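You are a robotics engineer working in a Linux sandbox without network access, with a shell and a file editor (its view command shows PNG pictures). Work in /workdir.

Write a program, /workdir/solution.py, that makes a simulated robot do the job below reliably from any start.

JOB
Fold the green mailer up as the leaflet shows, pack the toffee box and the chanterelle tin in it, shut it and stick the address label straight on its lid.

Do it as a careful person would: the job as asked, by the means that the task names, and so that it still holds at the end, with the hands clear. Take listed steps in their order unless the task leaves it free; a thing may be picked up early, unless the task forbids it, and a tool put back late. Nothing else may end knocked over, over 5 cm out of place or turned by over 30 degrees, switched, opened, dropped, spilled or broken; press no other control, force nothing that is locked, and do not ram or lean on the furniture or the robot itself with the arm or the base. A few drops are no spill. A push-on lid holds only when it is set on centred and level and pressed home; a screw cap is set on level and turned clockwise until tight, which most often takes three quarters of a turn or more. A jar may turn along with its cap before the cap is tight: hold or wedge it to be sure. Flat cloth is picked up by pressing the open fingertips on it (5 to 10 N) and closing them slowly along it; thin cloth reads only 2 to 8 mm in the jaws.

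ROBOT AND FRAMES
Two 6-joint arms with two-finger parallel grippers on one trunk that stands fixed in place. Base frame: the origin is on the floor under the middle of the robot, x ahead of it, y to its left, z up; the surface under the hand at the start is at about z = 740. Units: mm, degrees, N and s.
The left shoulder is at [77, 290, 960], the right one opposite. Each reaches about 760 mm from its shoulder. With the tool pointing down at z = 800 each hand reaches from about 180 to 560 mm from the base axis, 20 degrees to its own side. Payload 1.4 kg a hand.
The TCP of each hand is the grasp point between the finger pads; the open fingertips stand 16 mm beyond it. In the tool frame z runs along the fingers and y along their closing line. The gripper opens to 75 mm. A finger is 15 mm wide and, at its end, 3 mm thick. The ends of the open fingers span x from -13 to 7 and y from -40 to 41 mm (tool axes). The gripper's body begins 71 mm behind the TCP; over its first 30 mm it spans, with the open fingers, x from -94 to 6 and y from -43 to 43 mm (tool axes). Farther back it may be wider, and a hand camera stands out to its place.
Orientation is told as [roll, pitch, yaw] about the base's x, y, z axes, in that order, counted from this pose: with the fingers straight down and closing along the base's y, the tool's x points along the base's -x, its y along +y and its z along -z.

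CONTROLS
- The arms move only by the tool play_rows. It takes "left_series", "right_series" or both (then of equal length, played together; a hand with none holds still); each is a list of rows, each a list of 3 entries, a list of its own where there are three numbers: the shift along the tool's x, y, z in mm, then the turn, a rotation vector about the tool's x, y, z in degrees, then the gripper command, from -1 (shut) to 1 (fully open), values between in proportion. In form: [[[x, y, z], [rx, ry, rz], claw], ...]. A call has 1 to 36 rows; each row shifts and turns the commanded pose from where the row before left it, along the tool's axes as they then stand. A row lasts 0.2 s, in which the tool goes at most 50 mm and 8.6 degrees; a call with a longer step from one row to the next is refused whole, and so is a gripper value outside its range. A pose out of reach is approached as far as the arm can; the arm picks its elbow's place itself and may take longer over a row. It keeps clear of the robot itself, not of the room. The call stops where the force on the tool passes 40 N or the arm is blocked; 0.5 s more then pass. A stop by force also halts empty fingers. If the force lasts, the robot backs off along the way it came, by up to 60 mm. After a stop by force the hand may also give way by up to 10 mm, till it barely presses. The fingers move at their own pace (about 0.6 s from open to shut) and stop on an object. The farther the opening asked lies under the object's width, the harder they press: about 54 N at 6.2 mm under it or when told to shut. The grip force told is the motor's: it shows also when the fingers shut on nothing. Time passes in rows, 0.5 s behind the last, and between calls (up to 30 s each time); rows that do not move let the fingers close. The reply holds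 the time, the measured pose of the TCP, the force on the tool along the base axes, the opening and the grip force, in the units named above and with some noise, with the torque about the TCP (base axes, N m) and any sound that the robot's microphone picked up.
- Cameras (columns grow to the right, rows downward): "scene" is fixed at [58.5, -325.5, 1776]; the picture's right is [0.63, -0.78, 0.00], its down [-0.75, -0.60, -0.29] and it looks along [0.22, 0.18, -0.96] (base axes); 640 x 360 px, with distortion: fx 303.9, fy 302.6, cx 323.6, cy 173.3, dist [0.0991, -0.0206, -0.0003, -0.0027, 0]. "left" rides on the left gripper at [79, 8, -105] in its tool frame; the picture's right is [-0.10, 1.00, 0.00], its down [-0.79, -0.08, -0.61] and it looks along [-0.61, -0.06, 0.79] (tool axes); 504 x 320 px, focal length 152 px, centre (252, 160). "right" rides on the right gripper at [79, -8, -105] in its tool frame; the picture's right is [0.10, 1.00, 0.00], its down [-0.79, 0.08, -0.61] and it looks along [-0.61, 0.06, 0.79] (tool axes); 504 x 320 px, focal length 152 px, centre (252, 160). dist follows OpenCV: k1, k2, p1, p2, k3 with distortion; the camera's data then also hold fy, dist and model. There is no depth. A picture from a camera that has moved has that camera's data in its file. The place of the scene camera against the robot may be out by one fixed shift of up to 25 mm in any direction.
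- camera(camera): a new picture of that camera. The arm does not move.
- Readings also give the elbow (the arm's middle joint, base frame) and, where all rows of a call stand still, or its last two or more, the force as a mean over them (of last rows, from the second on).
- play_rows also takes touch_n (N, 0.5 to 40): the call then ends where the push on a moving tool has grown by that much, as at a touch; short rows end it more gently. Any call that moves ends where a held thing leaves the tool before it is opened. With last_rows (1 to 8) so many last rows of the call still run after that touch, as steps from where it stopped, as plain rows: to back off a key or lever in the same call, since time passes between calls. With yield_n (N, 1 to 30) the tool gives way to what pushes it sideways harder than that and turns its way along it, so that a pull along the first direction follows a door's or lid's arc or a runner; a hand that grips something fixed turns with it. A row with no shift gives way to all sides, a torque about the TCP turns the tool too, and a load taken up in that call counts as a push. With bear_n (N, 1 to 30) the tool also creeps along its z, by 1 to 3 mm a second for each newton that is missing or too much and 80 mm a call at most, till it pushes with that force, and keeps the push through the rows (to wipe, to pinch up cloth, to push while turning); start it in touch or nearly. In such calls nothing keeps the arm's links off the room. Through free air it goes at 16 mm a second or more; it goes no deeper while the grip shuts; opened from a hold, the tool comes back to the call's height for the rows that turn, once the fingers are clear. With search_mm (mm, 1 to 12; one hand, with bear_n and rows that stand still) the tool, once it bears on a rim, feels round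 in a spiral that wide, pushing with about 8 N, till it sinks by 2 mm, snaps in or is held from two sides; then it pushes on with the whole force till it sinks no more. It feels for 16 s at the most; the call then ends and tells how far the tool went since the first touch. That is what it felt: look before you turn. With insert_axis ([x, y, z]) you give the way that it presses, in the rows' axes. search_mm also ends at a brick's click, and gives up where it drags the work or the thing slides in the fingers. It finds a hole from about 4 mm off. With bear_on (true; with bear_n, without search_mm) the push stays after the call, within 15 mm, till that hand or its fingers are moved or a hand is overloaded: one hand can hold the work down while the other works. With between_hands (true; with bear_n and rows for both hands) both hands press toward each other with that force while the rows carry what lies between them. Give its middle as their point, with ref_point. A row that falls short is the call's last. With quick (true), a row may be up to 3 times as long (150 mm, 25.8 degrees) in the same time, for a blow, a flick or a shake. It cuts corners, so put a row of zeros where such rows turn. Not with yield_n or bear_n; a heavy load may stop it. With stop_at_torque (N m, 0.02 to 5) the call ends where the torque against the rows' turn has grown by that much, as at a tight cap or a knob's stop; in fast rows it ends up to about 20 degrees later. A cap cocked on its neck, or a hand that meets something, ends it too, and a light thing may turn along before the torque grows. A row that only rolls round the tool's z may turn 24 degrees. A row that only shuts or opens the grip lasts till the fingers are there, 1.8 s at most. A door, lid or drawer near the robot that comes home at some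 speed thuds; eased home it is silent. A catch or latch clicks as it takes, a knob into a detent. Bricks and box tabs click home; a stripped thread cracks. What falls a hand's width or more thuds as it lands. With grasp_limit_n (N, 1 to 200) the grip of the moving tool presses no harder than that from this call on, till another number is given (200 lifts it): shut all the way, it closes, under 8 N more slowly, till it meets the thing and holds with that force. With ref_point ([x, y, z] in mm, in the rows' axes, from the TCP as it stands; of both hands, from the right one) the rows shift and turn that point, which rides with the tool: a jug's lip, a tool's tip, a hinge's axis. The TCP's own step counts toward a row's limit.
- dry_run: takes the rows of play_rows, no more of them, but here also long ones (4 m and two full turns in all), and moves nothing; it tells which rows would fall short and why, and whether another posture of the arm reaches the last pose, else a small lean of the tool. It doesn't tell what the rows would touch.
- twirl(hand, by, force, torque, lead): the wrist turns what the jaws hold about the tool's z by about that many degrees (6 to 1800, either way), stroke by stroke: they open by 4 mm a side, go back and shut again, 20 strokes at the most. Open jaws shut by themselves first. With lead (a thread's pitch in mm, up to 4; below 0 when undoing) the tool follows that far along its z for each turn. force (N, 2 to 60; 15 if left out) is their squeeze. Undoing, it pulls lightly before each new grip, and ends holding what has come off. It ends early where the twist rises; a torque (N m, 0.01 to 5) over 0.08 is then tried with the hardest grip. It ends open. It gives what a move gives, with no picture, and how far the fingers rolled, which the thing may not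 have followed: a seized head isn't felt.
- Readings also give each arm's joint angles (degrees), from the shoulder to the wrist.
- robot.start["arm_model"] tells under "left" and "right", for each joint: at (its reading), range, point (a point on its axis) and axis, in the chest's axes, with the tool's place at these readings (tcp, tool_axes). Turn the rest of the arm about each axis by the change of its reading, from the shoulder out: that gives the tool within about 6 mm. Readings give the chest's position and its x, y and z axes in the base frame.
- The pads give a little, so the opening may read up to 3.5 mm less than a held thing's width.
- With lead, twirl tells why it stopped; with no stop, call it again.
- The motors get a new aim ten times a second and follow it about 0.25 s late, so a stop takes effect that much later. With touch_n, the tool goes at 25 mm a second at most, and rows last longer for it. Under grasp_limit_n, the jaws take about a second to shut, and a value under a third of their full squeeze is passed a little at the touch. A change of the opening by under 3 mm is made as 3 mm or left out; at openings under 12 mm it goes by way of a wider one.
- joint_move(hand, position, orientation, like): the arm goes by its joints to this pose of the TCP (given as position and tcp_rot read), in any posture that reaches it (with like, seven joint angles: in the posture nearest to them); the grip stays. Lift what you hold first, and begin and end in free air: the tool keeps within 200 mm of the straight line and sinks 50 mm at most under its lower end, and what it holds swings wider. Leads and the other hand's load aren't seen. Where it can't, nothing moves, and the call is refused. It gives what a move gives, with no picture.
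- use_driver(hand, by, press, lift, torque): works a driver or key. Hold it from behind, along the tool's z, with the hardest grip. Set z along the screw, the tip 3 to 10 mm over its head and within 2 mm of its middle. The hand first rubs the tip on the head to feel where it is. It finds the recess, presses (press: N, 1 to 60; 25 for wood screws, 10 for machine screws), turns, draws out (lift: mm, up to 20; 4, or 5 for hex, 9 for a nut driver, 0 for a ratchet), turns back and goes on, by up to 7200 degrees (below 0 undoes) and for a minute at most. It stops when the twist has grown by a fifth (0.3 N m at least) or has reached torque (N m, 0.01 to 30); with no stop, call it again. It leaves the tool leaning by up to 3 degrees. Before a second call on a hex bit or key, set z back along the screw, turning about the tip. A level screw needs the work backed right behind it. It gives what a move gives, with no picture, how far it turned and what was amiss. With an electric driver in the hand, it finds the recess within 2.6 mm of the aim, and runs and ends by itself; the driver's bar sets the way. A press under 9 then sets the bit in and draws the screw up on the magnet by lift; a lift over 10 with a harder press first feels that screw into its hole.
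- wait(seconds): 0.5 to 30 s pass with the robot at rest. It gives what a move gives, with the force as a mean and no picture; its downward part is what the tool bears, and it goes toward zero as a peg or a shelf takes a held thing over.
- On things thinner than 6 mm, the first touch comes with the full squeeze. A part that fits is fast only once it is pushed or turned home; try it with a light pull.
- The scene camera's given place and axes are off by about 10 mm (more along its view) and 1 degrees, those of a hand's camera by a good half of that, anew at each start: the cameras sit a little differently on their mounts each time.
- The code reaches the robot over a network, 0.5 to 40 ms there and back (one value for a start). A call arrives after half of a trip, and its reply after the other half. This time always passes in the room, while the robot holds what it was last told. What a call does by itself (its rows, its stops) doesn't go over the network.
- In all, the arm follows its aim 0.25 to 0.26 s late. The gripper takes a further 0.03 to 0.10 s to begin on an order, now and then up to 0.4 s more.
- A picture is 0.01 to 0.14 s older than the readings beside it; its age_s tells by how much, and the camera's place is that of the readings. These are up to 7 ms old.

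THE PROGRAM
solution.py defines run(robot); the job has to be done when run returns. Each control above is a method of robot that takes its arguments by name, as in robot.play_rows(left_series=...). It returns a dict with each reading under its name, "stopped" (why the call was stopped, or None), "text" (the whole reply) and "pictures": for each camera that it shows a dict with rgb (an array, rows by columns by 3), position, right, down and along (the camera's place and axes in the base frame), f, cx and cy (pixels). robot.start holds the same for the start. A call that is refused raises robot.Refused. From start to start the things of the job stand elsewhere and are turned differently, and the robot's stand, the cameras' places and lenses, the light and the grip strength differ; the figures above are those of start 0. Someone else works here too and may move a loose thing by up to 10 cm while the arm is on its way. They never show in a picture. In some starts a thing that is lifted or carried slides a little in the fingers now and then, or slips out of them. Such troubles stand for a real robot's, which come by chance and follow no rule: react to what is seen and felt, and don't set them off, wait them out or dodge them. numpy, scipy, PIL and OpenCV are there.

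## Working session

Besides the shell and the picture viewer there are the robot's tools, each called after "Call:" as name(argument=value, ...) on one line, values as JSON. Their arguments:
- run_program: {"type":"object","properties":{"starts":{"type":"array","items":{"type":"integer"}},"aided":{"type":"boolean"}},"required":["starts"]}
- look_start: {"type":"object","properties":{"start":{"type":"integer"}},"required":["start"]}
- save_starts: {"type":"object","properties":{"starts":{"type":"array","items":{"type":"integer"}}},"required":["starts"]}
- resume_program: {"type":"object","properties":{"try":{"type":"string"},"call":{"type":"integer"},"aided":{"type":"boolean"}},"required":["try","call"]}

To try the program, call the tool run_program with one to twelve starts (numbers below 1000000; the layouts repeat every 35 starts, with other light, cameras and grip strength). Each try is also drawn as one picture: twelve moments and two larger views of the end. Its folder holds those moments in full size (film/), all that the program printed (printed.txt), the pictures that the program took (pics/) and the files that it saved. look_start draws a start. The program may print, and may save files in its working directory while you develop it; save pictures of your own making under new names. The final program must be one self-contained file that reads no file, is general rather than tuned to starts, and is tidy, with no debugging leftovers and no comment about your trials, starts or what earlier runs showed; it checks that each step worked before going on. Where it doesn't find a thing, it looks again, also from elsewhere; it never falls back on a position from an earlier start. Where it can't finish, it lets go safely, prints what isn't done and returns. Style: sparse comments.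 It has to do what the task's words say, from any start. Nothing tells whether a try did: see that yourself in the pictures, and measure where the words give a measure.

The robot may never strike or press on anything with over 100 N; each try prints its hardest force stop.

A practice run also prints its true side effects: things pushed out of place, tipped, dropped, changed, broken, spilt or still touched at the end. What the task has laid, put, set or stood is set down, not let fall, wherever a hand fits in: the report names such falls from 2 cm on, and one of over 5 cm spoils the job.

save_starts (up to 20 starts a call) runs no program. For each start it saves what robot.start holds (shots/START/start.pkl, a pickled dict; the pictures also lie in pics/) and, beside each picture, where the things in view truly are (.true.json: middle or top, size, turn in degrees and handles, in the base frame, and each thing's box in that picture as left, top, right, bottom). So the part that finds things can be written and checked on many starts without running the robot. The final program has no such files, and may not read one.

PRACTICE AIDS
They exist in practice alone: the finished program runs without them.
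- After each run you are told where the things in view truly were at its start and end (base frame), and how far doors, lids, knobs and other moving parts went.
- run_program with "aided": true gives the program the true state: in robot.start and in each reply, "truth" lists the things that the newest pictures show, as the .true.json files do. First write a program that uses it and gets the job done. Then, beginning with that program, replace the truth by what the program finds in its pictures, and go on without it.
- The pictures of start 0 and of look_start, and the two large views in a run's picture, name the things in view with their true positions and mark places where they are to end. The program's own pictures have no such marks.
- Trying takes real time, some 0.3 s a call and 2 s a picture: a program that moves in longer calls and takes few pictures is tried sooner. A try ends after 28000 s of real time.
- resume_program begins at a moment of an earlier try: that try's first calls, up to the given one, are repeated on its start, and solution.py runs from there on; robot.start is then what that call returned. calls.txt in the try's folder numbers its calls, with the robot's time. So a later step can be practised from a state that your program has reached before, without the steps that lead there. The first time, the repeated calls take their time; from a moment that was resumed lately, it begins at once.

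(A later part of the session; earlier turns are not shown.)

```bash
cd /workdir; cat src/a_base.py src/c_moves.py
```

```text
"""Fold the green mailer, pack it, shut it and stick the address label on its lid."""
from collections import namedtuple
from functools import lru_cache

import cv2
import numpy as np
from scipy.ndimage import map_coordinates
from scipy.spatial import ConvexHull, cKDTree
from scipy.spatial.transform import Rotation

TABLE = 740.0
X, Y, Z = np.eye(3)
POINTING_DOWN = np.diag([-1.0, 1.0, -1.0])
TIP = np.array([1.5, 0.0, 16.0])
OPEN = 75.0
JOINT_STIFFNESS = np.array([400, 360, 300, 14, 14, 11.0])  # N m / rad
TILTS = np.array(sorted(range(-30, 55, 5), key=abs))[:, None]
PLATFORM_FRONT, PLATFORM_BOTTOM, PLATFORM_TOP = 162, 785, 850


class Setback(Exception):
    """Something went wrong; the step may be tried again."""


# ---------------------------------------------------------------- geometry

def vec(*values):
    return np.array(values, float)


def sin(deg):
    return np.sin(np.radians(deg))


def cos(deg):
    return np.cos(np.radians(deg))


def wrap(deg):
    return (deg + 180) % 360 - 180


def norm(v):
    return np.linalg.norm(v, axis=-1)


def turn(axis, deg=None):
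    """Rotation about an axis; without an angle the axis is a rotation vector in degrees."""
    length = norm(axis)
    if length < 1e-9:
        return np.eye(3)
    x, y, z = np.asarray(axis) / length
    cross = np.array([[0, -z, y], [z, 0, -x], [-y, x, 0]])
    deg = length if deg is None else deg
    return np.eye(3) + sin(deg) * cross + (1 - cos(deg)) * cross @ cross


def rotvec(R):
    return Rotation.from_matrix(R).as_rotvec(degrees=True)


def grid(*axes):
    return np.stack(np.meshgrid(*axes, indexing="ij"), -1).reshape(-1, len(axes))


def block(xs, ys, zs):
    return grid(xs, ys, zs).astype(float)


def interpolated(keys, spacing=(15, 15, 6)):
    parts = [np.linspace(a, b, int(np.abs((b - a) / spacing).max()) + 2)[1:] for a, b in zip(keys, keys[1:])]
    return np.vstack([keys[0], *parts])


Pose = namedtuple("Pose", "p R gap force")


def pose(at, pitch=0, lean=0, yaw=0, gap=0, force=(0, 0, 0), finger=0):
    """A fingertip pose, told for the left hand; the right hand takes its mirror image.

    The tip leads away from the robot by pitch and toward the other hand by lean; yaw swings
    the camera outward. With finger = -1 or 1 the place is that of one finger, not the middle.
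    """
    axis = vec(np.tan(np.radians(pitch)), -np.tan(np.radians(lean)), -1)
    tilt = turn(np.cross(-Z, axis), np.degrees(np.arccos(1 / norm(axis))))
    R = tilt @ turn(Z, -yaw) @ POINTING_DOWN
    return Pose(vec(*at) - finger * gap / 2 * R[:, 1], R, gap, vec(*force))


def shifted(p, by, **changes):
    return p._replace(p=p.p + by, **changes)


class Frame:
    def __init__(self, origin, R):
        self.origin, self.R = origin, R

    @classmethod
    def on_table(cls, x, y, heading, height=0):
        return cls(vec(x, y, TABLE + height), turn(Z, heading))

    @property
    def heading(self):
        return np.degrees(np.arctan2(self.R[1, 0], self.R[0, 0]))

    @property
    def place(self):
        return vec(*self.origin[:2], self.heading)

    def world(self, points):
        return np.asarray(points, float) @ self.R.T + self.origin

    def local(self, points):
        return (np.asarray(points, float) - self.origin) @ self.R

    def sub(self, at=(0, 0, 0), axis=Z, deg=0):
        return Frame(self.world(at), self.R @ turn(axis, deg))

    def put(self, poses, side=1):
        m = vec(1, side, 1)
        return [Pose(self.world(p.p * m), self.R @ (p.R * np.outer(m, m)), p.gap, self.R @ (p.force * m))
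                for p in poses]


BASE = Frame.on_table(0, 0, 0)


def camera_frame(picture):
    axes = np.array([picture[name] for name in ("right", "down", "along")]).T
    return Frame(vec(*picture["position"]), Rotation.from_matrix(axes).as_matrix())


def gripper_parts(gap):
    """Corners of the gripper's convex parts, in the tool's axes from the fingertip."""
    outline = [(-3.5, 16, 2.5), (-13, 4, 5), (-30, -15, 10), (-52, -41, 19), (-91, -53, 27)]
    parts = [np.vstack([block([x, 7], [s * gap / 2, s * min(gap / 2 + thick, 62)], [z]) for x, z, thick in pair])
             for s in (1, -1) for pair in (outline[:4], outline[3:])]
    parts += [block([-94, 8], [-48, 48], [-62, -90]), block([-73, -13], [-30, 30], [-90, -200]),
              block([0, 80], [-8, 8], [-110, -124]), block([72, 100], [-22, 22], [-100, -128])]
    return [part - TIP for part in parts]


@lru_cache(maxsize=None)
def gripper_shape(gap):
    """Points on the gripper, and the faces of each of its parts."""
    parts = gripper_parts(gap)
    points = [(part + np.roll(part, shift, 0)) / 2 for part in parts for shift in (0, 1, 4)]
    return np.vstack(points), [ConvexHull(part).equations for part in parts]


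def gripper_points(poses):
    return np.vstack([gripper_shape(round(p.gap))[0] @ p.R.T + p.p for p in poses])


def clearance(p, points):
    """How far the gripper keeps from the points, at least."""
    local = (points - p.p) @ p.R
    local = np.vstack([local[norm(local) < 260], 260 * Z])
    return min((local @ faces[:, :3].T + faces[:, 3]).max(1).min() for faces in gripper_shape(round(p.gap))[1])


# -------------------------------------------------------------------- arms

class Arm:
    """Kinematics of one arm, with the joint and camera offsets found by calibration."""

    def __init__(self, start, name):
        self.name, self.side = name, 1 if name == "left" else -1
        model, chest = start["arm_model"][name], np.array(start["chest position"])
        used = [0, 1, 3, 4, 5, 6]
        points, axes = np.array(model["point"])[used] + chest, np.array(model["axis"])[used]
        tcp, R = np.array(model["tcp"]) + chest, np.array(model["tool_axes"]).T
        wrist = points[5] + axes[5] * ((points[4] - points[5]) @ axes[5])
        self.base = points[0] * (1, 1, 0)
        self.shoulder = vec(norm((points[1] - self.base)[:2]), 0, points[1][2])
        self.links = norm(np.diff([points[1], points[2], points[3], wrist], axis=0))
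        self.hand = (tcp - wrist) @ R + TIP
        self.limits = np.tile([-360.0, 360.0], (6, 1))
        now = self.inverse(tcp + R @ TIP, R)[0]
        sense = np.sign((self.forward(now)[3] * axes).sum(1))[:, None]
        span = np.array(model["range"])[used] - np.array(model["at"])[used, None]
        self.limits = np.sort(now[:, None] + sense * span)
        self.offsets, self.mount, self.stand = np.zeros(6), np.zeros(6), Frame(np.zeros(3), np.eye(3))
        self.table = None  # the table's colour in this arm's camera
        self.read(start)
        self.command, self.goal = self.reading, self.now
        tip, R = self.reading
        camera = camera_frame(start["pictures"][name])
        self.seat = Frame((camera.origin - tip) @ R, R.T @ camera.R)

    def forward(self, q):
        """Fingertip, tool axes, joint places and joint axes at these angles."""
        swing = turn(Z, q[0])
        places = [self.base, self.base + swing @ self.shoulder]
        for length, slope in zip(self.links, np.cumsum(q[1:4])):
            places.append(places[-1] + swing @ vec(sin(slope), 0, cos(slope)) * length)
        wrist = swing @ turn(Y, slope)
        R = wrist @ turn(X, q[4]) @ turn(Z, q[5])
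        axes = [Z] + [swing[:, 1]] * 3 + [wrist[:, 0], R[:, 2]]
        return places[-1] + R @ self.hand, R, np.array(places + places[-1:]), np.array(axes)

    def inverse(self, p, R):
        """Joint angles and their least distance from a limit; takes stacks of poses too."""
        w = p - R @ self.hand - self.base
        swing = np.arctan2(w[..., 1], w[..., 0])
        c, s = np.cos(swing)[..., None], np.sin(swing)[..., None]
        ahead, across = c * R[..., 0, :] + s * R[..., 1, :], c * R[..., 1, :] - s * R[..., 0, :]
        slope = np.arctan2(ahead[..., 2], R[..., 2, 2]) % (2 * np.pi)
        a, b, last = self.links
        r = norm(w[..., :2]) - self.shoulder[0] - last * np.sin(slope)
        z = w[..., 2] - self.shoulder[2] - last * np.cos(slope)
        bend = np.arccos(np.clip((r * r + z * z - a * a - b * b) / (2 * a * b), -1, 1))
        upper = np.arctan2(r, z) - np.arctan2(b * np.sin(bend), a + b * np.cos(bend))
        q = np.degrees(np.stack([swing, upper, bend, slope - upper - bend, -np.arcsin(across[..., 2].clip(-1, 1)),
                                 np.arctan2(across[..., 0], across[..., 1])], -1))
        margin = np.minimum(q - self.limits[:, 0], self.limits[:, 1] - q).min(-1)
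        return q, np.minimum(margin, (a + b - np.hypot(r, z)) / 2)

    def solve(self, p, R):
        """Motor angles that truly bring the fingertip to this pose, and their margin."""
        q, margin = self.inverse(self.stand.local(p), self.stand.R.T @ R)
        q = q - self.offsets
        return q, np.minimum(margin, np.minimum(q - self.limits[:, 0], self.limits[:, 1] - q).min(-1))

    def margin(self, poses):
        return self.solve(np.array([p.p for p in poses]), np.array([p.R for p in poses]))[1].min()

    def aim(self, goal):
        """Motor angles for a pose, wound up so that the soft joints push with its force."""
        q = self.solve(goal.p, goal.R)[0]
        tip, _, places, axes = self.forward(q)
        return q + np.degrees(np.cross(axes, (tip - places) / 1000) @ goal.force / JOINT_STIFFNESS)

    def true_pose(self, q):
        tip, R = self.forward(q + self.offsets)[:2]
        return Pose(self.stand.world(tip), self.stand.R @ R, self.gap, np.zeros(3))

    @property
    def now(self):
        return self.true_pose(self.joints)

    def read(self, reply):
        R = Rotation.from_euler("xyz", reply[self.name + "_tcp_rot"], degrees=True).as_matrix() @ POINTING_DOWN
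        self.reading = np.array(reply[self.name + "_position"]) + R @ TIP, R
        self.joints = self.inverse(*self.reading)[0]
        self.gap = reply[self.name + "_finger_gap"]

    def eased(self, poses):
        """The poses, tilted as little as brings them well within reach."""
        out = np.mean([p.p for p in poses], 0) - self.base
        tilts = Rotation.from_rotvec(TILTS * np.cross(out, Z) / norm(out[:2]), degrees=True).as_matrix()
        margins = self.solve(np.array([p.p for p in poses]), tilts[:, None] @ np.array([p.R for p in poses]))[1]
        return [p._replace(R=tilts[np.minimum(margins.min(1), 10).argmax()] @ p.R) for p in poses]

    def sweep(self, poses):
        """The poses that the hand passes on its way, joint by joint, through these."""
        angles, gap = [self.solve(p.p, p.R)[0] for p in poses], max(p.gap for p in poses)
        return [self.true_pose(q)._replace(gap=gap) for q in interpolated(angles, (2.5, 2.5, 3, 6, 6, 8))]

    def hull(self):
        """Convex parts of the gripper and the arm where they are now."""
        p = self.now
        joints = self.stand.world(self.forward(self.joints + self.offsets)[2][1:5])
        cube = block([-42, 42], [-42, 42], [-42, 42])
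        return ([part @ p.R.T + p.p for part in gripper_parts(self.gap)]
                + [np.vstack([a + cube, b + cube]) for a, b in zip(joints, joints[1:])])


class Hands:
    """Plays fingertip poses on both arms and keeps track of what they were last told."""

    def __init__(self, robot):
        self.robot = robot
        self.left, self.right = self.arms = [Arm(robot.start, name) for name in ("left", "right")]
        self.heard = ""

    def update(self, reply):
        for arm in self.arms:
            arm.read(reply)
        self.heard += "".join(line for line in reply.get("text", "").splitlines() if line.startswith("heard"))
        return reply

    def other(self, arm):
        return self.right if arm is self.left else self.left

    def wait(self, seconds):
        self.update(self.robot.wait(seconds=seconds))

    def go(self, arm, poses, step=15, **options):
        return self.play({arm: self.straight(arm, poses, step)}, **options)

    def go_both(self, paths, step=15):
        return self.play({arm: self.straight(arm, poses, step) for arm, poses in paths.items()})

    def travel(self, paths):
        """Moves through free air, joint by joint, so that the way is always within reach."""
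        return self.play({arm: self.by_joints(arm, poses) for arm, poses in paths.items()})

    def grip(self, arm, gap, **options):
        return self.go(arm, [arm.goal._replace(gap=gap)], **options)

    def settle(self, arm, goal):
        """Goes to a pose in free air and takes up what the joints' friction leaves over."""
        self.go(arm, [goal], 8)
        self.go(arm, [shifted(goal, np.clip(goal.p - arm.now.p, -6, 6))], 8)

    @staticmethod
    def between(start, end, step):
        spin = rotvec(start[1].T @ end[1])
        n = int(max(norm(end[0] - start[0]) / step, norm(spin) / 8)) + 1
        return [(start[0] + (end[0] - start[0]) * t, start[1] @ turn(spin * t)) for t in np.arange(1, n + 1) / n]

    def straight(self, arm, poses, step):
        path, last = [], arm.command
        for arm.goal in poses:
            end = arm.forward(arm.aim(arm.goal))[:2]
            path += [(*p, arm.goal.gap) for p in self.between(last, end, step)]
            last = end
        return path

    def by_joints(self, arm, poses):
        path, last = [], arm.command
        for arm.goal in poses:
            q0, q1 = arm.inverse(*last)[0], arm.aim(arm.goal)
            n = int(np.abs((q1 - q0) * (1.5, 1.5, 1.5, 1, 1, 1)).max() / 7) + 1
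            for q in np.linspace(q0, q1, n + 1)[1:]:
                path += [(*p, arm.goal.gap) for p in self.between(last, arm.forward(q)[:2], 46)]
                last = path[-1][:2]
        return path

    @staticmethod
    def rows(arm, path):
        rows, (p0, R0) = [], arm.command
        for p, R, gap in path:
            shift = ((p - R @ TIP) - (p0 - R0 @ TIP)) @ R0
            rows.append([shift.tolist(), rotvec(R0.T @ R).tolist(), float(np.clip(gap / OPEN * 2 - 1, -1, 1))])
            p0, R0 = p, R
        return rows

    def play(self, paths, **options):
        """Plays the paths together; False if a hand was stopped for good or fell short."""
        for _ in range(4):
            n = max(map(len, paths.values()))
            paths = {arm: path + path[-1:] * (n - len(path)) for arm, path in paths.items()}
            for first in range(0, n, 36):
                part = {arm: path[first:first + 36] for arm, path in paths.items()}
                series = {arm.name + "_series": self.rows(arm, path) for arm, path in part.items()}
                reply = self.update(self.robot.play_rows(**series, **options))
                for arm, path in part.items():
                    arm.command = path[-1][:2]
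                short = "short by" in reply["text"]
                if reply["stopped"] or short:
                    break
            else:
                return True
            # After a stop the robot counts further rows from where the hands are.
            for arm in self.arms if reply["stopped"] else part:
                arm.command = arm.reading
            if short or "left the tool" not in reply["stopped"]:
                return False
            done = first + np.argmin(sum(norm([p[0] - arm.reading[0] for p in path]) for arm, path in part.items()))
            paths = {arm: self.between_rows(arm, path[done:]) for arm, path in paths.items()}
            for arm in set(self.arms) - set(paths):
                paths[arm] = self.straight(arm, [arm.goal], 15)
        return False

    def between_rows(self, arm, path):
        return [(*p, path[0][2]) for p in self.between(arm.command, path[0], 15)] + path[1:]


# --------------------------------------------------------------- the moves
# Told for the left hand, in the mailer's frame unless another is given.

LEFT, RIGHT = 1, -1
LOCAL = Frame(np.zeros(3), np.eye(3))
SIDEWAYS = LOCAL.sub((0, 30, 0), Z, -90)


class Stroke:
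    """One piece of handwork: through the air to hover, then enter, work and leave."""

    def __init__(self, side, hover, enter, work=(), leave=(), frame=LOCAL, step=12):
        self.side, self.step = side, step
        self.hover, self.enter, self.work, self.leave = (frame.put(p, side) for p in (hover, enter, work, leave))
        self.poses = self.hover + self.enter + self.work + self.leave


def level(y, z, lean, push=0, down=0, pitch=0):
    return pose((0, y, z), pitch, lean, force=(0, -push, -down))


def behind(hinge, angle, radius, lean, force=0, pitch=0):
    """The finger behind a wall that stands at this angle, pushing it on."""
    return level(hinge + radius * cos(angle) + 4 * sin(angle), radius * sin(angle) - 4 * cos(angle), lean,
                 force * sin(angle), -force * cos(angle), pitch)


def hold_down(side, y, lean):
    return Stroke(side, [level(y, 70, lean)], [level(y, 25, lean)],
                  [level(y, 8, lean), level(y, 3, lean, 0, 5), level(y, 3, lean, 0, 12), level(y, 3, lean, 2, 22)],
                  [level(y, 3, lean), level(y + 5, 85, lean)], SIDEWAYS, 8)


def nudge(side, hinge, length):
    """Lifts a flat flap by friction on its edge, so that it keeps a gap for a finger."""
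    def lifting(angle, push):
        return level(hinge + 2 + length * cos(angle), 2 + length * sin(angle), min(-12, -2 - angle), push)

    edge = hinge + length
    return Stroke(side, [level(edge + 19, 60, -5)],
                  [level(edge + 18, 25, -12), level(edge + 9, 6, -12), level(edge + 9, 0, -12, 0, 12)],
                  [level(edge + 8, 0, -12, 0, 4), level(edge + 2, 0, -12, 3, 4), level(edge + 2, 0, -12, 12, 4)]
                  + [lifting(angle, 12) for angle in np.linspace(0, 27, 8)[1:]],
                  [lifting(18, 6.6), lifting(9, 3.3), lifting(4, 0), level(edge + 18, 15, -12)], SIDEWAYS)


FRONT_HOLD, FRONT_NUDGE = hold_down(LEFT, 18, 45), nudge(RIGHT, HALF_DEPTH, WALL)
FRONT_RAISE = Stroke(
    RIGHT, [level(135, 40, 35)], [level(135, 15, 35), level(124.5, 2, 35), level(112.5, 2, 35)],
    [behind(HALF_DEPTH, angle, 52, 35, 4) for angle in (20, 40, 60, 80, 100, 120, 135, 146)],
    [behind(HALF_DEPTH, *spec) for spec in ((120, 52, 35, 2), (95, 52, 35), (70, 55, 35))] + [level(106, 95, 20)],
    SIDEWAYS, 15)
TUCK_HOLD, TUCK_NUDGE = hold_down(RIGHT, -170, 45), nudge(LEFT, TUCK_HINGE, TUCK)
BACK_HOLD = hold_down(RIGHT, 12, 15)


def on_back(angle, down):
    return behind(HALF_DEPTH, angle, 46, 45)._replace(force=vec(0, -1.5, -down))


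BACK_RAISE = Stroke(
    LEFT, [level(297, 40, 35)], [level(297, 15, 35), level(286.5, 2, 35), level(270.5, 2, 35)],
    [behind(HALF_DEPTH, *spec) for spec in (
        (15, 210, 35, 1), (30, 205, 45, 1), (45, 200, 60, 1), (60, 185, 63, 1), (72, 130, 63, 2), (78, 80, 58, 3),
        (85, 48, 55, 5), (105, 46, 50, 7), (120, 46, 48, 8), (135, 46, 45, 9))] + [on_back(138, 10)], [], SIDEWAYS, 15)


def crease_back(depth):
    """Presses the leaning back wall on down, so far that it springs back to upright."""
    return Stroke(LEFT, [], [], [on_back(146, 11), on_back(154, 14), on_back(depth, 17)],
                  [on_back(140, 5)] + [behind(HALF_DEPTH, *spec) for spec in ((120, 46, 48, 1), (95, 47, 52), (70, 48, 58))]
                  + [level(147, 35, 55), level(235, 60, 40), level(260, 130, 15)], SIDEWAYS, 8)


def pinch_front(side, lean):
    def at(x, z, gap, down=0):
        return pose((x, 45 + (z - 29) * sin(lean), z), 0, lean, 90, gap, (0, 0, -down))
    return Stroke(side, [at(-62, 95, 36)], [at(-60, 29, 36)], [at(-60, 29, 0), at(-HALF_DEPTH, 29, 0, 8)],
                  [at(-HALF_DEPTH, 29, 36), at(-60, 105, 36)], step=15)


LEFT_PINCH, RIGHT_PINCH = pinch_front(LEFT, 15), pinch_front(RIGHT, 40)


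def fold_ear(side, end, angle=0):
    """end: 1 for the back ear, -1 for the front one; angle: how it stands."""
    def at(angle, force=0, radius=38):
        return pose((end * (HALF_DEPTH - radius * sin(angle - 10)), 90 + radius * cos(angle - 10), 13),
                    np.interp(angle, [45, 120], [15, 30]) if end > 0 else 30, np.interp(angle, [-40, 20], [52, 45]),
                    force=(-end * force * cos(angle), -force * sin(angle), 0))

    first = min(angle, 0) - 22
    outside = at(first - 3, 0, 60)
    return Stroke(side, [pose((outside.p[0], 175, 45), 25, 50)], [outside, at(first)],
                  [at(a, 2) for a in np.linspace(first + 15, 142, 12)],
                  [at(110, 1), at(90, 0, 42), at(70, 0, 52), at(90)._replace(p=vec(0, 150, 50))], step=15)


def level_ear(back):
    """Draws the back wall upright by its left ear, which would else stand in the side wall's way."""
    def at(angle, gap, z=40, down=0):
        return LOCAL.sub((HALF_DEPTH, 0, 0), Y, 90 - angle).put([pose((-36, 91, z), 33, gap=gap, force=(0, 0, -down))])[0]
    return Stroke(LEFT, [at(back, 45, 100)], [at(back, 45), at(back, 0)], [at(92, 0, down=2)],
                  [at(92, 30), at(88, 30, 100)], step=10)


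def slip_under(side):
    return Stroke(side, [level(245, 45, 35, pitch=10)], [level(238, 6, 35, pitch=10), level(207, 5, 35, pitch=10)])


def roll_wall(side):
    """Raises the outer wall and rolls the inner one over it with the open jaws.

    They sink as they shut, so that the finger's friction draws the inner wall down to its slots.
    """
    def rolling(angle, lean, gap):
        return pose((0, 89 - 42 * sin(angle) + 5 * cos(angle), WALL + 42 * cos(angle) + 5 * sin(angle)), 30, lean, 0, gap,
                    (0, -3 * cos(angle), -3 * sin(angle)), finger=-1)

    return Stroke(
        side, [],
        [behind(HALF_WIDTH, angle, 105, lean, force, pitch) for angle, pitch, lean, force in (
            (15, 10, 35, 1), (30, 10, 40, 1), (45, 15, 50, 1), (60, 20, 50, 1), (75, 25, 45, 1), (90, 30, 35, 2))]
        + [rolling(*spec) for spec in ((0, 35, 15), (5, 33, 30), (10, 30, 45), (15, 27, 60), (20, 24, 74), (30, 20, 74),
                                       (45, 15, 74), (60, 10, 74), (75, 5, 74), (90, 0, 74), (100, 0, 74))],
        [pose((0, 89.5, z), 30, gap=gap, force=(0, 0, -2)) for z, gap in (
            (45, 74), (32, 74), (24, 74), (23, 55), (22, 40), (21, 30), (19, 23), (16, 18), (13, 14), (10, 0))],
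        [pose((0, 89.5, 12), 30, gap=40), pose((-10, 89.5, 85), 25, gap=40)], step=8)


def press_ridge(side):
    def at(z, down=0):
        return pose((-10, 89.5, z), 25, force=(0, 0, -down))
    return Stroke(side, [at(90)], [at(LID_HEIGHT)], [at(LID_HEIGHT, 20)], [at(95)], step=5)


SIDE_HOLD = Stroke(LEFT, [pose((-10, 89.5, 90), 30, gap=45)], [pose((0, 89.5, 30), 30, gap=45)],
                   [pose((0, 89.5, 30), 30), pose((0, 89.5, 30), 30, -3, force=(0, 0, -6))],
                   [pose((0, 89.5, 30), 30, gap=45), pose((-10, 89.5, 95), 30, gap=45)], step=15)


def pick_up(tilt, gap):
    """In a frame whose y runs along the thing."""
    def at(z, gap):
        return pose((0, 0, z), 0, tilt, 90, gap)
    return Stroke(LEFT, [at(95, gap)], [at(35, gap), at(8, gap)], [at(8, 0)], [at(110, 0)])


def lay_in(tilt, height, gap):
    def at(x, y, z, gap=0, down=0):
        return pose((x, y, z), 0, tilt, 90, gap, (0, 0, -down))
    return Stroke(LEFT, [at(-10, 220, 110)], [at(-5, 0, 95)], [at(0, 0, height + 20), at(0, 0, height + 8, down=2)],
                  [at(0, 0, height + 8, gap), at(0, 0, 100, gap)])


def lid_frame(angle):
    """z runs up the lid, x out of its top; angle 0 is upright, 90 shut."""
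    return LOCAL.sub((HALF_DEPTH, 0, 62.5), Y, -angle)


LID_WORK = 15


def at_lid_side(x, y, z, gap=0, force=(0, 0, 0), finger=0):
    return pose((x, y, z), 0, 66, 90, gap, force, finger)


def grab_lid(angle):
    """Takes the lid by its side and swings it from this angle to where its flaps are folded."""
    lid = lid_frame(angle)
    swing = zip(np.linspace(angle, LID_WORK, 8), [0] + [2] * 6 + [8])
    return Stroke(RIGHT, lid.put([pose((10, 150, 60), 15, 60, 90, 70)]),
                  lid.put([pose((10, 110, 50), 8, 64, 90, 70), at_lid_side(8, 68, 42, 70), at_lid_side(0, 68, 42, 30),
                           at_lid_side(0, 68, 42)]),
                  [lid_frame(a).put([at_lid_side(0, 68, 42, force=(0, 0, -down))])[0] for a, down in swing],
                  lid_frame(LID_WORK).put([at_lid_side(0, 68, 42, 40), at_lid_side(0, 165, 80, 40)]), step=15)


def curling(angle, radius, force):
    """Inner finger's place across and beyond a lid flap's hinge, its push, and the opening that clears the lid."""
    force *= np.interp(angle, [-10, 15, 100, 130], [0, 1, 1, 0.7])
    return (4 * cos(angle) - radius * sin(angle), radius * cos(angle) + 4 * sin(angle),
            -force * cos(angle), -force * sin(angle), 60 if angle <= 90 else min(60, radius * sin(angle) + 22))


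def fold_tuck():
    """The flap is left short of a right angle: its spring against the front wall keeps the lid shut."""
    def at(angle, radius=40, force=7.5):
        x, z, fx, fz, gap = curling(angle, radius, force)
        return pose((x, 20, LID_DEPTH + z), 5, 12, 90, gap, (fx, 0, fz), finger=-1)

    return Stroke(LEFT, [pose((30, 30, 180), 5, 12, 90, 60, finger=-1)], [at(-30)], [at(angle) for angle in np.linspace(-15, 127, 10)],
                  [at(95, 40, 2), at(70, 40, 0), at(40, 50, 0), pose((0, 60, 180), 5, 12, 90, 60, finger=-1)],
                  lid_frame(LID_WORK), 10)


def fold_wing(side):
    def at(angle, radius, force):
        x, y, fx, fy, gap = curling(angle, radius, force)
        return at_lid_side(x, LID_HALF_WIDTH + y, 43, gap, (fx, fy, 0), finger=-1)

    return Stroke(side, [at_lid_side(40, 165, 70, 50, finger=-1)],
                  [at_lid_side(38, 118, 43, 50, finger=-1)]
                  + [at(angle, np.interp(angle, [70, 130], [38, 28]), 5) for angle in range(-15, 136, 15)],
                  [at_lid_side(-6, 60, 43, 24), at_lid_side(-1.5, 57, 43), at_lid_side(-1.5, 57, 43, force=(0, 0, -8))],
                  [at(150, 25, 0), at(120, 25, 0), at(90, 25, 0), pose((-25, 150, 70), 10, 60, 90, 50, finger=-1)],
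                  lid_frame(LID_WORK), 10)


def steer_tuck(lid=52, tuck=75):
    """A finger at the front wall that stops the box from sliding, then guides the tuck flap inside."""
    def at(*p, force=(0, 0, 0)):
        return Pose(vec(*p), turn(X, -40) @ pose(p, 36, 0, 90).R, 0, vec(*force))

    def on_flap(angle, force):
        flap = lid_frame(lid).sub((0, 0, LID_DEPTH), Y, -angle)
        return at(*flap.world((4, 20, 37)), force=-force * flap.R[:, 0])

    sweep = zip(np.linspace(min(tuck, 90) - 30, 114, 7), (0, 0, 0.5, 1.5, 2.5, 3, 3.5))
    return Stroke(LEFT, [at(-95, 70, 100)], [at(-72, 5, 40), at(-60, 5, 35)],
                  [at(-90, 15, 50), at(-108, 20, 105), at(-100, 20, 135)] + [on_flap(*spec) for spec in sweep],
                  [at(-72, 35, 84), at(-100, 100, 120)], step=10)


def push_lid(angle=0):
    def at(angle, force):
        lid = lid_frame(angle)
        return pose(lid.world((7, 0, np.interp(angle, [20, 55, 75, 85], [85, 65, 65, 85]))), 0, 50, 15, 0, -force * lid.R[:, 0])
    return Stroke(RIGHT, [pose((100, 130, 170), 15, 45)],
                  [at(min(angle, 45) - 18, 0)] + [at(a, 4) for a in (10, 30, 45, 56) if a > min(angle, 45)],
                  [at(62, 5), at(68, 5), at(74, 5)], [at(80, 4), at(85, 4), at(90, 4), at(90, 12)], step=8)


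def peel(pitch, yaw):
    """In the label's frame: the near finger bends the tab up, the jaws take it and draw the label off."""
    def at(x, z, gap):
        return pose((TAB - LABEL_LENGTH / 2 + x, 0, z), pitch, 0, yaw, gap, finger=-np.sign(yaw))
    return Stroke(RIGHT, [at(-42, 70, 60)], [at(-38, -18, 60), at(-18, -18, 60)],
                  [at(-14, -8, 50), at(-10, 0, 35), at(-6, 5, 20), at(-4, 7, 10), at(-3, 7, 0)],
                  [at(-3, 20, 0), at(10, 50, 0), at(35, 85, 0), at(35, 130, 0)], step=5)


LABEL_PLACE = vec(0, -19, LID_HEIGHT)


def lay_label(yaw):
    """The hanging label's far edge sticks first; the hand then sinks toward the front and slips off."""
    R = LOCAL.put([pose((0, 0, 0), 25, 0, yaw)], RIGHT)[0].R
    touch = (LABEL_PLACE + X * LABEL_LENGTH / 2 - R @ (97 * Z)) * (1, -1, 1)

    def at(x, z, gap=0):
        return pose((touch[0] + x, touch[1], LID_HEIGHT + z), 25, 0, yaw, gap)

    high = touch[2] - LID_HEIGHT
    return Stroke(RIGHT, [at(0, high + 30)], [at(0, high + 8), at(0, high - 3)],
                  [at(-10, 75), at(-24, 53), at(-36, 32), at(-44, 17)],
                  [at(-44, 17, 16), at(-58, 11, 16), at(-66, 9, 16), at(-90, 9, 16), at(-110, 70, 16)], step=4)


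def on_lid(x, y, z, down=0):
    return pose((x, y, LID_HEIGHT + z), 0, 55, 90, force=(0, 0, -down))


BOX_HOLD = Stroke(LEFT, [on_lid(35, 130, 70)], [on_lid(35, 62, 12), on_lid(35, 62, -2)], [on_lid(35, 62, -2, 12)],
                  [on_lid(35, 62, -2), on_lid(35, 70, 40)], step=8)


def wipe(across):
    y = LABEL_PLACE[1] + across
    return Stroke(LEFT, [on_lid(45, y, 30)], [on_lid(45, y, 5), on_lid(45, y, 0, 6)], [on_lid(-50, y, 0, 6)],
                  [on_lid(-50, y, 30)], step=10)


def beside_box(out, z, push=0):
    return pose((0, HALF_WIDTH + 3 + out, z), 0, 20, force=(0, -push, 0))
```

```bash
cd /workdir; cat src/d_plan.py src/e_bench.py
```

```text
# ------------------------------------------------------- where to do the work

def both_sides(**angles):
    return {f"{hand} {name.replace('_', ' ')}": angle for name, angle in angles.items() for hand in ("left", "right")}


WALLS_UP = {"front": 83, "back": 90, "lid": -25, "tuck": 10, **both_sides(front_ear=0, back_ear=-35)}
EARS_IN = {**WALLS_UP, **both_sides(front_ear=85, back_ear=85)}
LOCKED = both_sides(outer=90, ridge=90, inner=90)
TRAY = {**EARS_IN, **LOCKED, "front": 90, "back": 89}
SHUT = {**TRAY, **both_sides(wing=90), "lid": 90, "tuck": 90}

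Stage = namedtuple("Stage", "strokes folds headings carrier")
FACING, ACROSS = range(-45, 46, 5), range(70, 111, 5)
NUDGING = Stage([FRONT_HOLD, FRONT_NUDGE], {}, ACROSS, None)
STAGES = {
    "front wall": Stage([FRONT_HOLD, FRONT_RAISE, LEFT_PINCH], {}, ACROSS, None),
    "back wall": Stage([TUCK_HOLD, TUCK_NUDGE, BACK_HOLD, BACK_RAISE, crease_back(160)], {"front": 83}, ACROSS, LEFT_PINCH),
    "right ears": Stage([fold_ear(RIGHT, 1, -40), fold_ear(RIGHT, -1), RIGHT_PINCH], WALLS_UP, FACING, LEFT_PINCH),
    "left side": Stage([fold_ear(LEFT, 1, -40), fold_ear(LEFT, -1), level_ear(80), slip_under(LEFT),
                        roll_wall(LEFT), SIDE_HOLD],
                       EARS_IN, FACING, RIGHT_PINCH),
    "right side": Stage([slip_under(RIGHT), roll_wall(RIGHT)],
                        {**TRAY, "right outer": 0, "right ridge": 0, "right inner": 0}, FACING, SIDE_HOLD),
    "packing": Stage([lay_in(15, 3, 60), grab_lid(-30)], TRAY, FACING, SIDE_HOLD),
    "flaps": Stage([fold_tuck(), fold_wing(LEFT), fold_wing(RIGHT)], {**TRAY, "lid": LID_WORK}, FACING, grab_lid(-30)),
    "shutting": Stage([steer_tuck(), push_lid()], SHUT, FACING, fold_wing(LEFT)),
}


def labelling(yaw):
    return Stage([lay_label(yaw), BOX_HOLD, wipe(-24), wipe(24)], SHUT, FACING, None)


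def stage_moves(stage):
    held = [(stage.carrier.side, stage.carrier.work[-1:] + stage.carrier.leave)] if stage.carrier else []
    return held + [(stroke.side, stroke.poses) for stroke in stage.strokes]


def placed(points, places):
    """Points of a frame on the table, for each of the frame's places (x, y, heading)."""
    return np.swapaxes(spins(places) @ points.T, 1, 2) + lifted(places[:, :2], TABLE)[:, None]


def spins(places):
    return Rotation.from_rotvec(places[:, 2:] * Z, degrees=True).as_matrix()


def box_distance(points, low, high):
    beyond = np.maximum(low - points, points - high)
    return norm(np.maximum(beyond, 0)) + np.minimum(beyond.max(-1), 0)


def thinned(points, cell=14):
    return points[np.unique(np.round(points / cell), axis=0, return_index=True)[1]]


class Site:
    """Rates places for the mailer by the arms' reach and by the room left to all that stands around."""

    def __init__(self, arms, label, edges, blank):
        self.arms, self.label, self.edges = arms, label, edges
        # The leaflet stands at the back of the table, somewhere beyond the blank.
        self.far = max(600, card_points(blank, {})[:, 0].max() + 20, 800 - self.inland(400 * X))

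    def inland(self, points):
        return -(points[..., :2] @ self.edges[:, :2].T + self.edges[:, 2]).max(-1)

    def room(self, points, feeder=True):
        rooms = [self.far - points[..., 0] + 0.25 * (points[..., 2] - TABLE), points[..., 0] - 70,
                 box_distance(points, (-200, -430, PLATFORM_BOTTOM), (PLATFORM_FRONT, 430, PLATFORM_TOP)) - 15]
        if feeder:
            local = self.label.local(points)
            rooms += [box_distance(local, (-35, -60, -200), (87, 60, 0)), box_distance(local, (-57, -38, -4), (0, 38, 4))]
        return np.min(rooms, axis=(0, -1))

    def reach(self, moves, places):
        margins = [self.arms[side].solve(placed(np.array([p.p for p in poses]), places),
                                         spins(places)[:, None] @ np.array([p.R for p in poses]))[1].min(1)
                   for side, poses in moves]
        return np.min(margins, axis=0)

    @staticmethod
    def cloud(moves, folds):
        points = np.vstack([card_points(LOCAL, folds)] + [gripper_points(poses) for _, poses in moves])
        return thinned(points[(points[:, 2] < 125) | (points[:, 0] > 100)])

    def rate(self, moves, folds, places):
        score = 2 * np.minimum(self.reach(moves, places), 10) + np.minimum(self.inland(places) - 85, 0) / 2
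        cloud = self.cloud(moves, folds)
        for part in np.array_split(np.arange(len(places)), len(places) // 100 + 1):
            score[part] += np.minimum(self.room(placed(cloud, places[part])), 20)
        return score

    def choose(self, stage, previous=None):
        moves = stage_moves(stage)
        places = grid(np.arange(350, 500, 12.0), np.arange(-200, 261, 15.0), stage.headings)
        liking = -np.abs(places - (385, -100, np.median(stage.headings))) @ (0.015, 0.012, 0.06)
        shortlist = np.argsort(-2 * np.minimum(self.reach(moves, places), 10) - liking)[:2500]
        places, score = places[shortlist], self.rate(moves, stage.folds, places[shortlist]) + liking[shortlist]
        if stage.carrier:
            best = np.argsort(-score)[:150]
            places, carry = places[best], [(stage.carrier.side, stage.carrier.work[-1:])]
            way = [self.rate(carry, stage.folds, previous + (places - previous) * t) for t in (0.2, 0.4, 0.6, 0.8)]
            score = score[best] + np.min(way, axis=0)
        if previous is not None:
            score -= 0.02 * norm(places - previous)
        return places[score.argmax()]

    def route(self, start, goal, folds, goods=()):
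        """Places from start to goal, turning about the blank's middle where there is room."""
        def middles(places, sign):
            return places + sign * (spins(places) @ (45 * X))

        rim, best = card_points(LOCAL, folds)[::2], (np.inf, None)
        spin = wrap(goal[2] - start[2])
        first, last = middles(np.array([start, goal]), 1)
        for heading in start[2] + spin, start[2] + spin - np.copysign(360, spin):
            end = vec(*last[:2], heading)
            vias = [[vec(x, y, start[2]), vec(x, y, heading)] for x, y in grid(range(320, 481, 15), range(-150, 281, 20))]
            for via in [[], *vias]:
                path = interpolated([first, *via, end])
                points = placed(rim, middles(path, -1))
                rooms = np.min([self.room(points)] + [norm(points - good.origin).min(1) - 55 for good in goods], axis=0)
                cost = (20 * max(0, min(18, rooms[0], rooms[-1]) - rooms.min()) + np.maximum(18 - rooms, 0).mean()
                        + len(path) + 0.3 * points[..., 1].max() + np.maximum(150 - self.inland(path), 0).mean() / 2)
                best = min(best, (cost, middles(path, -1)), key=lambda option: option[0])
        return best[1]


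# ------------------------------------------------ looking and getting about

SURVEY = [pose(*spec, gap=OPEN) for spec in (
    ((300, 140, 220), 0, 0, 0), ((290, 300, 190), -5, 0, 0), ((420, 360, 170), 0, 0, -30),
    ((470, 300, 160), 10, -15, 45), ((480, 230, 140), 25, 10, 100), ((420, 280, 130), 0, 48, 88),
    ((330, 220, 130), 5, 40, 20), ((420, 130, 140), 40, 10, 10), ((330, 170, 150), 0, 0, 45))]
WATCH = [((-70, 210, 170), 0, 10, 60), ((-110, 150, 210), 0, 0, 20), ((0, 250, 150), 0, 25, 85)]
HANGING = {LEFT: 25, RIGHT: 100}  # how far the goods and the label reach beyond the fingertips
FEEDER = block(np.linspace(-57, 87, 9), np.linspace(-60, 60, 7), [0, -25, -50])
PRESS_POINTS = lifted([(250, 0), *((x, s * y) for s in (1, -1) for x, y in (
    (-35, 40), (-30, 125), (25, 125), (0, 190), (85, 70), (175, 60)))], 3)
FOLD_RANGES = {"front": range(0, 121, 8), "back": range(0, 121, 8), "lid": range(-56, 95, 7), "tuck": range(0, 150, 10),
               "ear": range(-70, 121, 10), "wing": range(0, 150, 10), "outer": range(0, 91, 10)}


def near(place, other, mm, deg):
    return norm(place[:2] - other[:2]) < mm and abs(wrap(place[2] - other[2])) < deg


def good_points(name, frame):
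    length, width, height = GOODS[name]
    return frame.world(block(np.linspace(-0.5, 0.5, 7) * length, np.linspace(-0.5, 0.5, 4) * width, [height]))


class Bench:
    """Knows where things are and moves the hands among them."""

    def __init__(self, robot):
        self.hands = Hands(robot)
        self.arms = {arm.side: arm for arm in self.hands.arms}
        self.mailer = self.label = self.site = None
        self.folds, self.goods = {}, {}
        self.worked = []  # folds that have been worked on since they were last seen
        self.holds = {}  # side: the stroke by which that hand holds the mailer
        self.loads = {}  # side: the poses that would put back what that hand carries
        self.handled = set()  # goods that have been picked up

    def tour(self, poses):
        views = []
        for p in poses:
            self.hands.travel({arm: BASE.put([p], arm.side) for arm in self.hands.arms})
            views += [View(self.hands, arm) for arm in self.hands.arms]
        return views

    def look(self, unsure=(), anywhere=False):
        """Measures the mailer from where the hands are. unsure: folds that may stand at any angle."""
        views = [View(self.hands, arm) for side, arm in self.arms.items() if side not in self.holds]

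        def fit(place):
            place, folds, count, share = fit_card(views, place, self.folds)
            for name in unsure:
                folds[name] = scan_fold(views, Frame.on_table(*place), {name: 0, **folds}, name, FOLD_RANGES[name.split()[-1]])
            if unsure:
                place, folds, count, share = fit_card(views, place, folds)
            return share * (count > 20), Frame.on_table(*place), folds

        best = fit(self.mailer.place)
        for start in [self.mailer.place] + [None] * anywhere:
            if best[0] < 0.8:
                other = fit(find_card(views, self.folds, start))
                best = other if other[0] > best[0] + 0.03 else best
        if best[0] > 0.6:
            self.mailer, self.folds = best[1:]
        return best[0] > 0.6

    def locate(self, *unsure):
        """Looks, and if need be looks again from elsewhere; False if the hands had to move for that."""
        unsure = [*self.worked, *unsure]
        at_once = self.look(unsure) or self.look_around(unsure)
        self.worked = []
        return at_once

    def look_around(self, unsure=()):
        for spot in WATCH:
            for side in set(self.arms) - set(self.holds):
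                self.stand_by(side, spot)
            if self.look(unsure, anywhere=True):
                return False
        raise Setback("the mailer is not to be seen as it should be")

    def obstacles(self, side):
        return np.vstack([gripper_points([self.arms[-side].now]), self.label.world(FEEDER),
                          card_points(self.mailer, self.folds), card_points(self.mailer, self.folds, rim=False),
                          *(good_points(*good) for good in self.goods.items())])

    def fly(self, side, goal):
        """Takes a hand through the air to a pose, by a way that passes everything."""
        arm, points = self.arms[side], self.obstacles(side)
        start = arm.now._replace(gap=arm.goal.gap)
        goal = goal._replace(gap=0) if side in self.loads else goal
        below = HANGING[side] * (side in self.loads)

        def room(p):
            corners = gripper_points([p])
            return min(clearance(p, points), corners[:, 2].min() - TABLE, self.site.room(corners, feeder=False) + 10)

        def raised(p, height, back=0):
            p = shifted(p, -back * p.R[:, 2])
            return arm.eased([shifted(p, Z * max(0, TABLE + height - p.p[2]))])[0]

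        aside = self.watch_pose(side, WATCH[0])._replace(gap=start.gap)
        ways = [[goal]] + [[raised(start, height, back), *via, raised(goal, height, back), goal]
                           for via in ([], [aside]) for back in (0, 70) for height in (110, 170, 260)]
        needed, rated = min(20 + below, room(start), room(goal)) - 4, []
        for way in ways:
            rated.append(min(map(room, arm.sweep([start, *way]))))
            if rated[-1] >= needed:
                break
        if arm.margin([goal]) < 0 or not self.hands.travel({arm: ways[np.argmax(rated)]}):
            raise Setback(f"the {arm.name} hand did not get to its place")

    def watch_pose(self, side, spot, beyond=20):
        (dx, dy, z), *angles = spot
        x, y, _ = self.mailer.origin
        at = np.clip(x + dx, 270, 430), max(side * y + dy, beyond), z
        return self.arms[side].eased(BASE.put([pose(at, *angles, gap=OPEN)], side))[0]

    def stand_by(self, side, spot=WATCH[0]):
        self.fly(side, self.watch_pose(side, spot))

    def make_way(self, side, points):
        """Takes a hand aside if it is idle and near these points."""
        hand = gripper_points([self.arms[side].now])
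        if side not in {*self.holds, *self.loads} and cKDTree(points[:, :2]).query(hand[:, :2])[0].min() < 55:
            self.fly(side, self.watch_pose(side, WATCH[0], max(20, (side * points[:, 1]).max() + 160)))

    def approach(self, stroke):
        """Hovers for a stroke till the mailer is seen from there where it was expected."""
        poor_view = False
        for _ in range(4):
            expected = self.mailer.place
            self.make_way(-stroke.side, gripper_points(self.mailer.put(stroke.poses)))
            self.fly(stroke.side, self.mailer.put(stroke.hover)[0])
            if not self.look() and not poor_view:
                self.look_around()
                poor_view = near(self.mailer.place, expected, 20, 8)
            elif near(self.mailer.place, expected, 20, 8):
                return
        raise Setback("the mailer does not stay in place")

    def play(self, stroke, *parts, frame=None):
        arm = self.arms[stroke.side]
        if not self.hands.go(arm, (frame or self.mailer).put(sum(parts, [])), stroke.step):
            raise Setback(f"the {arm.name} hand was stopped")

    def perform(self, stroke, seconds):
        self.approach(stroke)
        self.play(stroke, stroke.hover, stroke.enter, stroke.work)
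        self.hands.wait(seconds)
        self.play(stroke, stroke.leave)

    def hold(self, stroke, thickness=None):
        if self.holds.get(stroke.side) is stroke:
            return
        self.release(stroke.side)
        self.approach(stroke)
        self.play(stroke, stroke.hover, stroke.enter, stroke.work)
        self.holds[stroke.side] = stroke
        if thickness and not thickness[0] < self.arms[stroke.side].gap < thickness[1]:
            raise Setback("the jaws missed the card")

    def release(self, side):
        if side in self.holds:
            stroke = self.holds.pop(side)
            self.play(stroke, stroke.leave)

    def carry(self, side, place):
        """Slides the mailer over the table in the hand that pinches it."""
        if near(self.mailer.place, place, 8, 3):
            return
        held, start = self.holds[side].work[-1], self.mailer.place
        way = interpolated([start, vec(*place[:2], start[2] + wrap(place[2] - start[2]))], (15, 15, 5))
        poses = [Frame.on_table(*p).put([held._replace(force=-3 * Z)])[0] for p in way[1:]]
        card = placed(card_points(LOCAL, self.folds), way).reshape(-1, 3)
        self.make_way(-side, np.vstack([gripper_points(poses), card[card[:, 2] > self.arms[-side].now.p[2] - 30]]))
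        self.mailer = Frame.on_table(*place)
        if not self.hands.go(self.arms[side], poses + self.mailer.put([held])):
            self.mailer = Frame.on_table(*way[np.argmin(norm([p.p - self.arms[side].now.p for p in poses]))])
            raise Setback("the mailer could not be moved on")

    def on_blank(self, side, point, places, height=0, down=0):
        """A fingertip on a point of the blank, at each of these places of it."""
        poses = [pose(p + height * Z, np.interp(p[0], [220, 360], [-25, 5]), force=(0, 0, -down))
                 for p in placed(point[None], places)[:, 0]]
        return [self.arms[side].eased([p])[0] for p in poses]

    def press_points(self, leg):
        """The best two points to drag the blank by along this leg, and how well they will do."""
        def rate(side, point):
            way = self.on_blank(side, point, places)
            return min(2 * self.arms[side].margin(way), self.site.room(gripper_points(way)),
                       self.site.inland(np.array([p.p for p in way])).min() - 25, 15)

        places = leg[np.linspace(0, len(leg) - 1, 5).astype(int)]
        left, right = (np.array([rate(side, point) for point in PRESS_POINTS]) for side in (LEFT, RIGHT))
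        ys = placed(PRESS_POINTS, places)[..., 1]
        apart = (ys[:, :, None] - ys[:, None]).min(0)
        score = np.minimum(np.minimum.outer(left, right), apart - 160) + apart / 100
        a, b = np.unravel_index(score.argmax(), score.shape)
        return score.max(), {LEFT: PRESS_POINTS[a], RIGHT: PRESS_POINTS[b]}

    def drag(self, place):
        """Slides the flat blank under two fingertips, leg by leg."""
        def tips(side, places, *how):
            return self.on_blank(side, points[side], places, *how)

        def together(step, *parts):
            paths = {arm: sum((tips(side, *part) for part in parts), []) for side, arm in self.arms.items()}
            if not self.hands.go_both(paths, step):
                raise Setback("the blank could not be moved")

        for _ in range(8):
            if near(self.mailer.place, place, 14, 5):
                return
            route = self.site.route(self.mailer.place, place, self.folds, self.goods.values())
            spun = np.abs(route[:, 2] - route[0, 2])
            legs = [route[spun <= most] for most in (105, 85, 65, 45, 20)]
            options = [(*self.press_points(leg), leg) for leg in {len(leg): leg for leg in legs}.values()]
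            _, points, leg = max(options, key=lambda option: min(option[0], 8) + abs(option[2][-1, 2] - route[0, 2]) / 20)
            for side in sorted(self.arms, key=lambda side: side * (self.arms[side].now.p - tips(side, leg)[0].p)[1]):
                self.fly(side, tips(side, leg[:1], 70)[0])
            if not (self.locate() and near(self.mailer.place, leg[0], 15, 6)):
                continue
            leg[0] += (*(self.mailer.place - leg[0])[:2], wrap(self.mailer.heading - leg[0, 2]))
            together(8, (leg[:1], 12), (leg[:1], 0), (leg[:1], 0, 12))
            self.mailer = Frame.on_table(*leg[len(leg) // 2])
            together(12, (leg, 0, 12))
            self.mailer = Frame.on_table(*leg[-1])
            together(12, (leg[-1:], 0, 8), (leg[-1:], 0, 4), (leg[-1:], 0), (leg[-1:], 8), (leg[-1:], 70))
            self.locate()
        raise Setback("the blank does not get to its place")

    def shove(self, place):
        """Slides the shut box between two fingertips."""
        def tips(side, places, *how):
            return [self.arms[side].eased(Frame.on_table(*p).put([beside_box(*how)], side))[0] for p in places]

        def together(*legs):
            paths = {arm: sum((tips(side, *leg) for leg in legs), []) for side, arm in self.arms.items()}
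            if not self.hands.go_both(paths, 10):
                raise Setback("the box could not be moved")

        for side in self.arms:
            self.fly(side, tips(side, [self.mailer.place], 25, 110)[0])
        self.locate()
        way = interpolated([self.mailer.place, place], (15, 15, 5))
        together((way[:1], 25, 110), (way[:1], 15, 25), (way[:1], 0, 25, 2), (way, 0, 25, 5))
        together((way[-1:], 0, 25), (way[-1:], 15, 25), (way[-1:], 25, 110))
        self.mailer = Frame.on_table(*place)
        self.locate()

    def withdraw(self):
        """Lets go of the mailer, puts back what is carried and takes both hands clear."""
        for side, arm in self.arms.items():
            if side in self.loads:
                continue
            here = arm.now._replace(gap=min(arm.gap + 25, OPEN) if arm.gap > 1 else 0)
            self.hands.go(arm, [here])
            self.hands.go(arm, arm.eased([shifted(here, 15 * Z - 60 * here.R[:, 2])]))
        self.holds = {}
        for side, poses in list(self.loads.items()):
            self.fly(side, poses[0])
            self.hands.go(self.arms[side], poses, 10)
            del self.loads[side]
        for side in self.arms:
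            self.stand_by(side)
```

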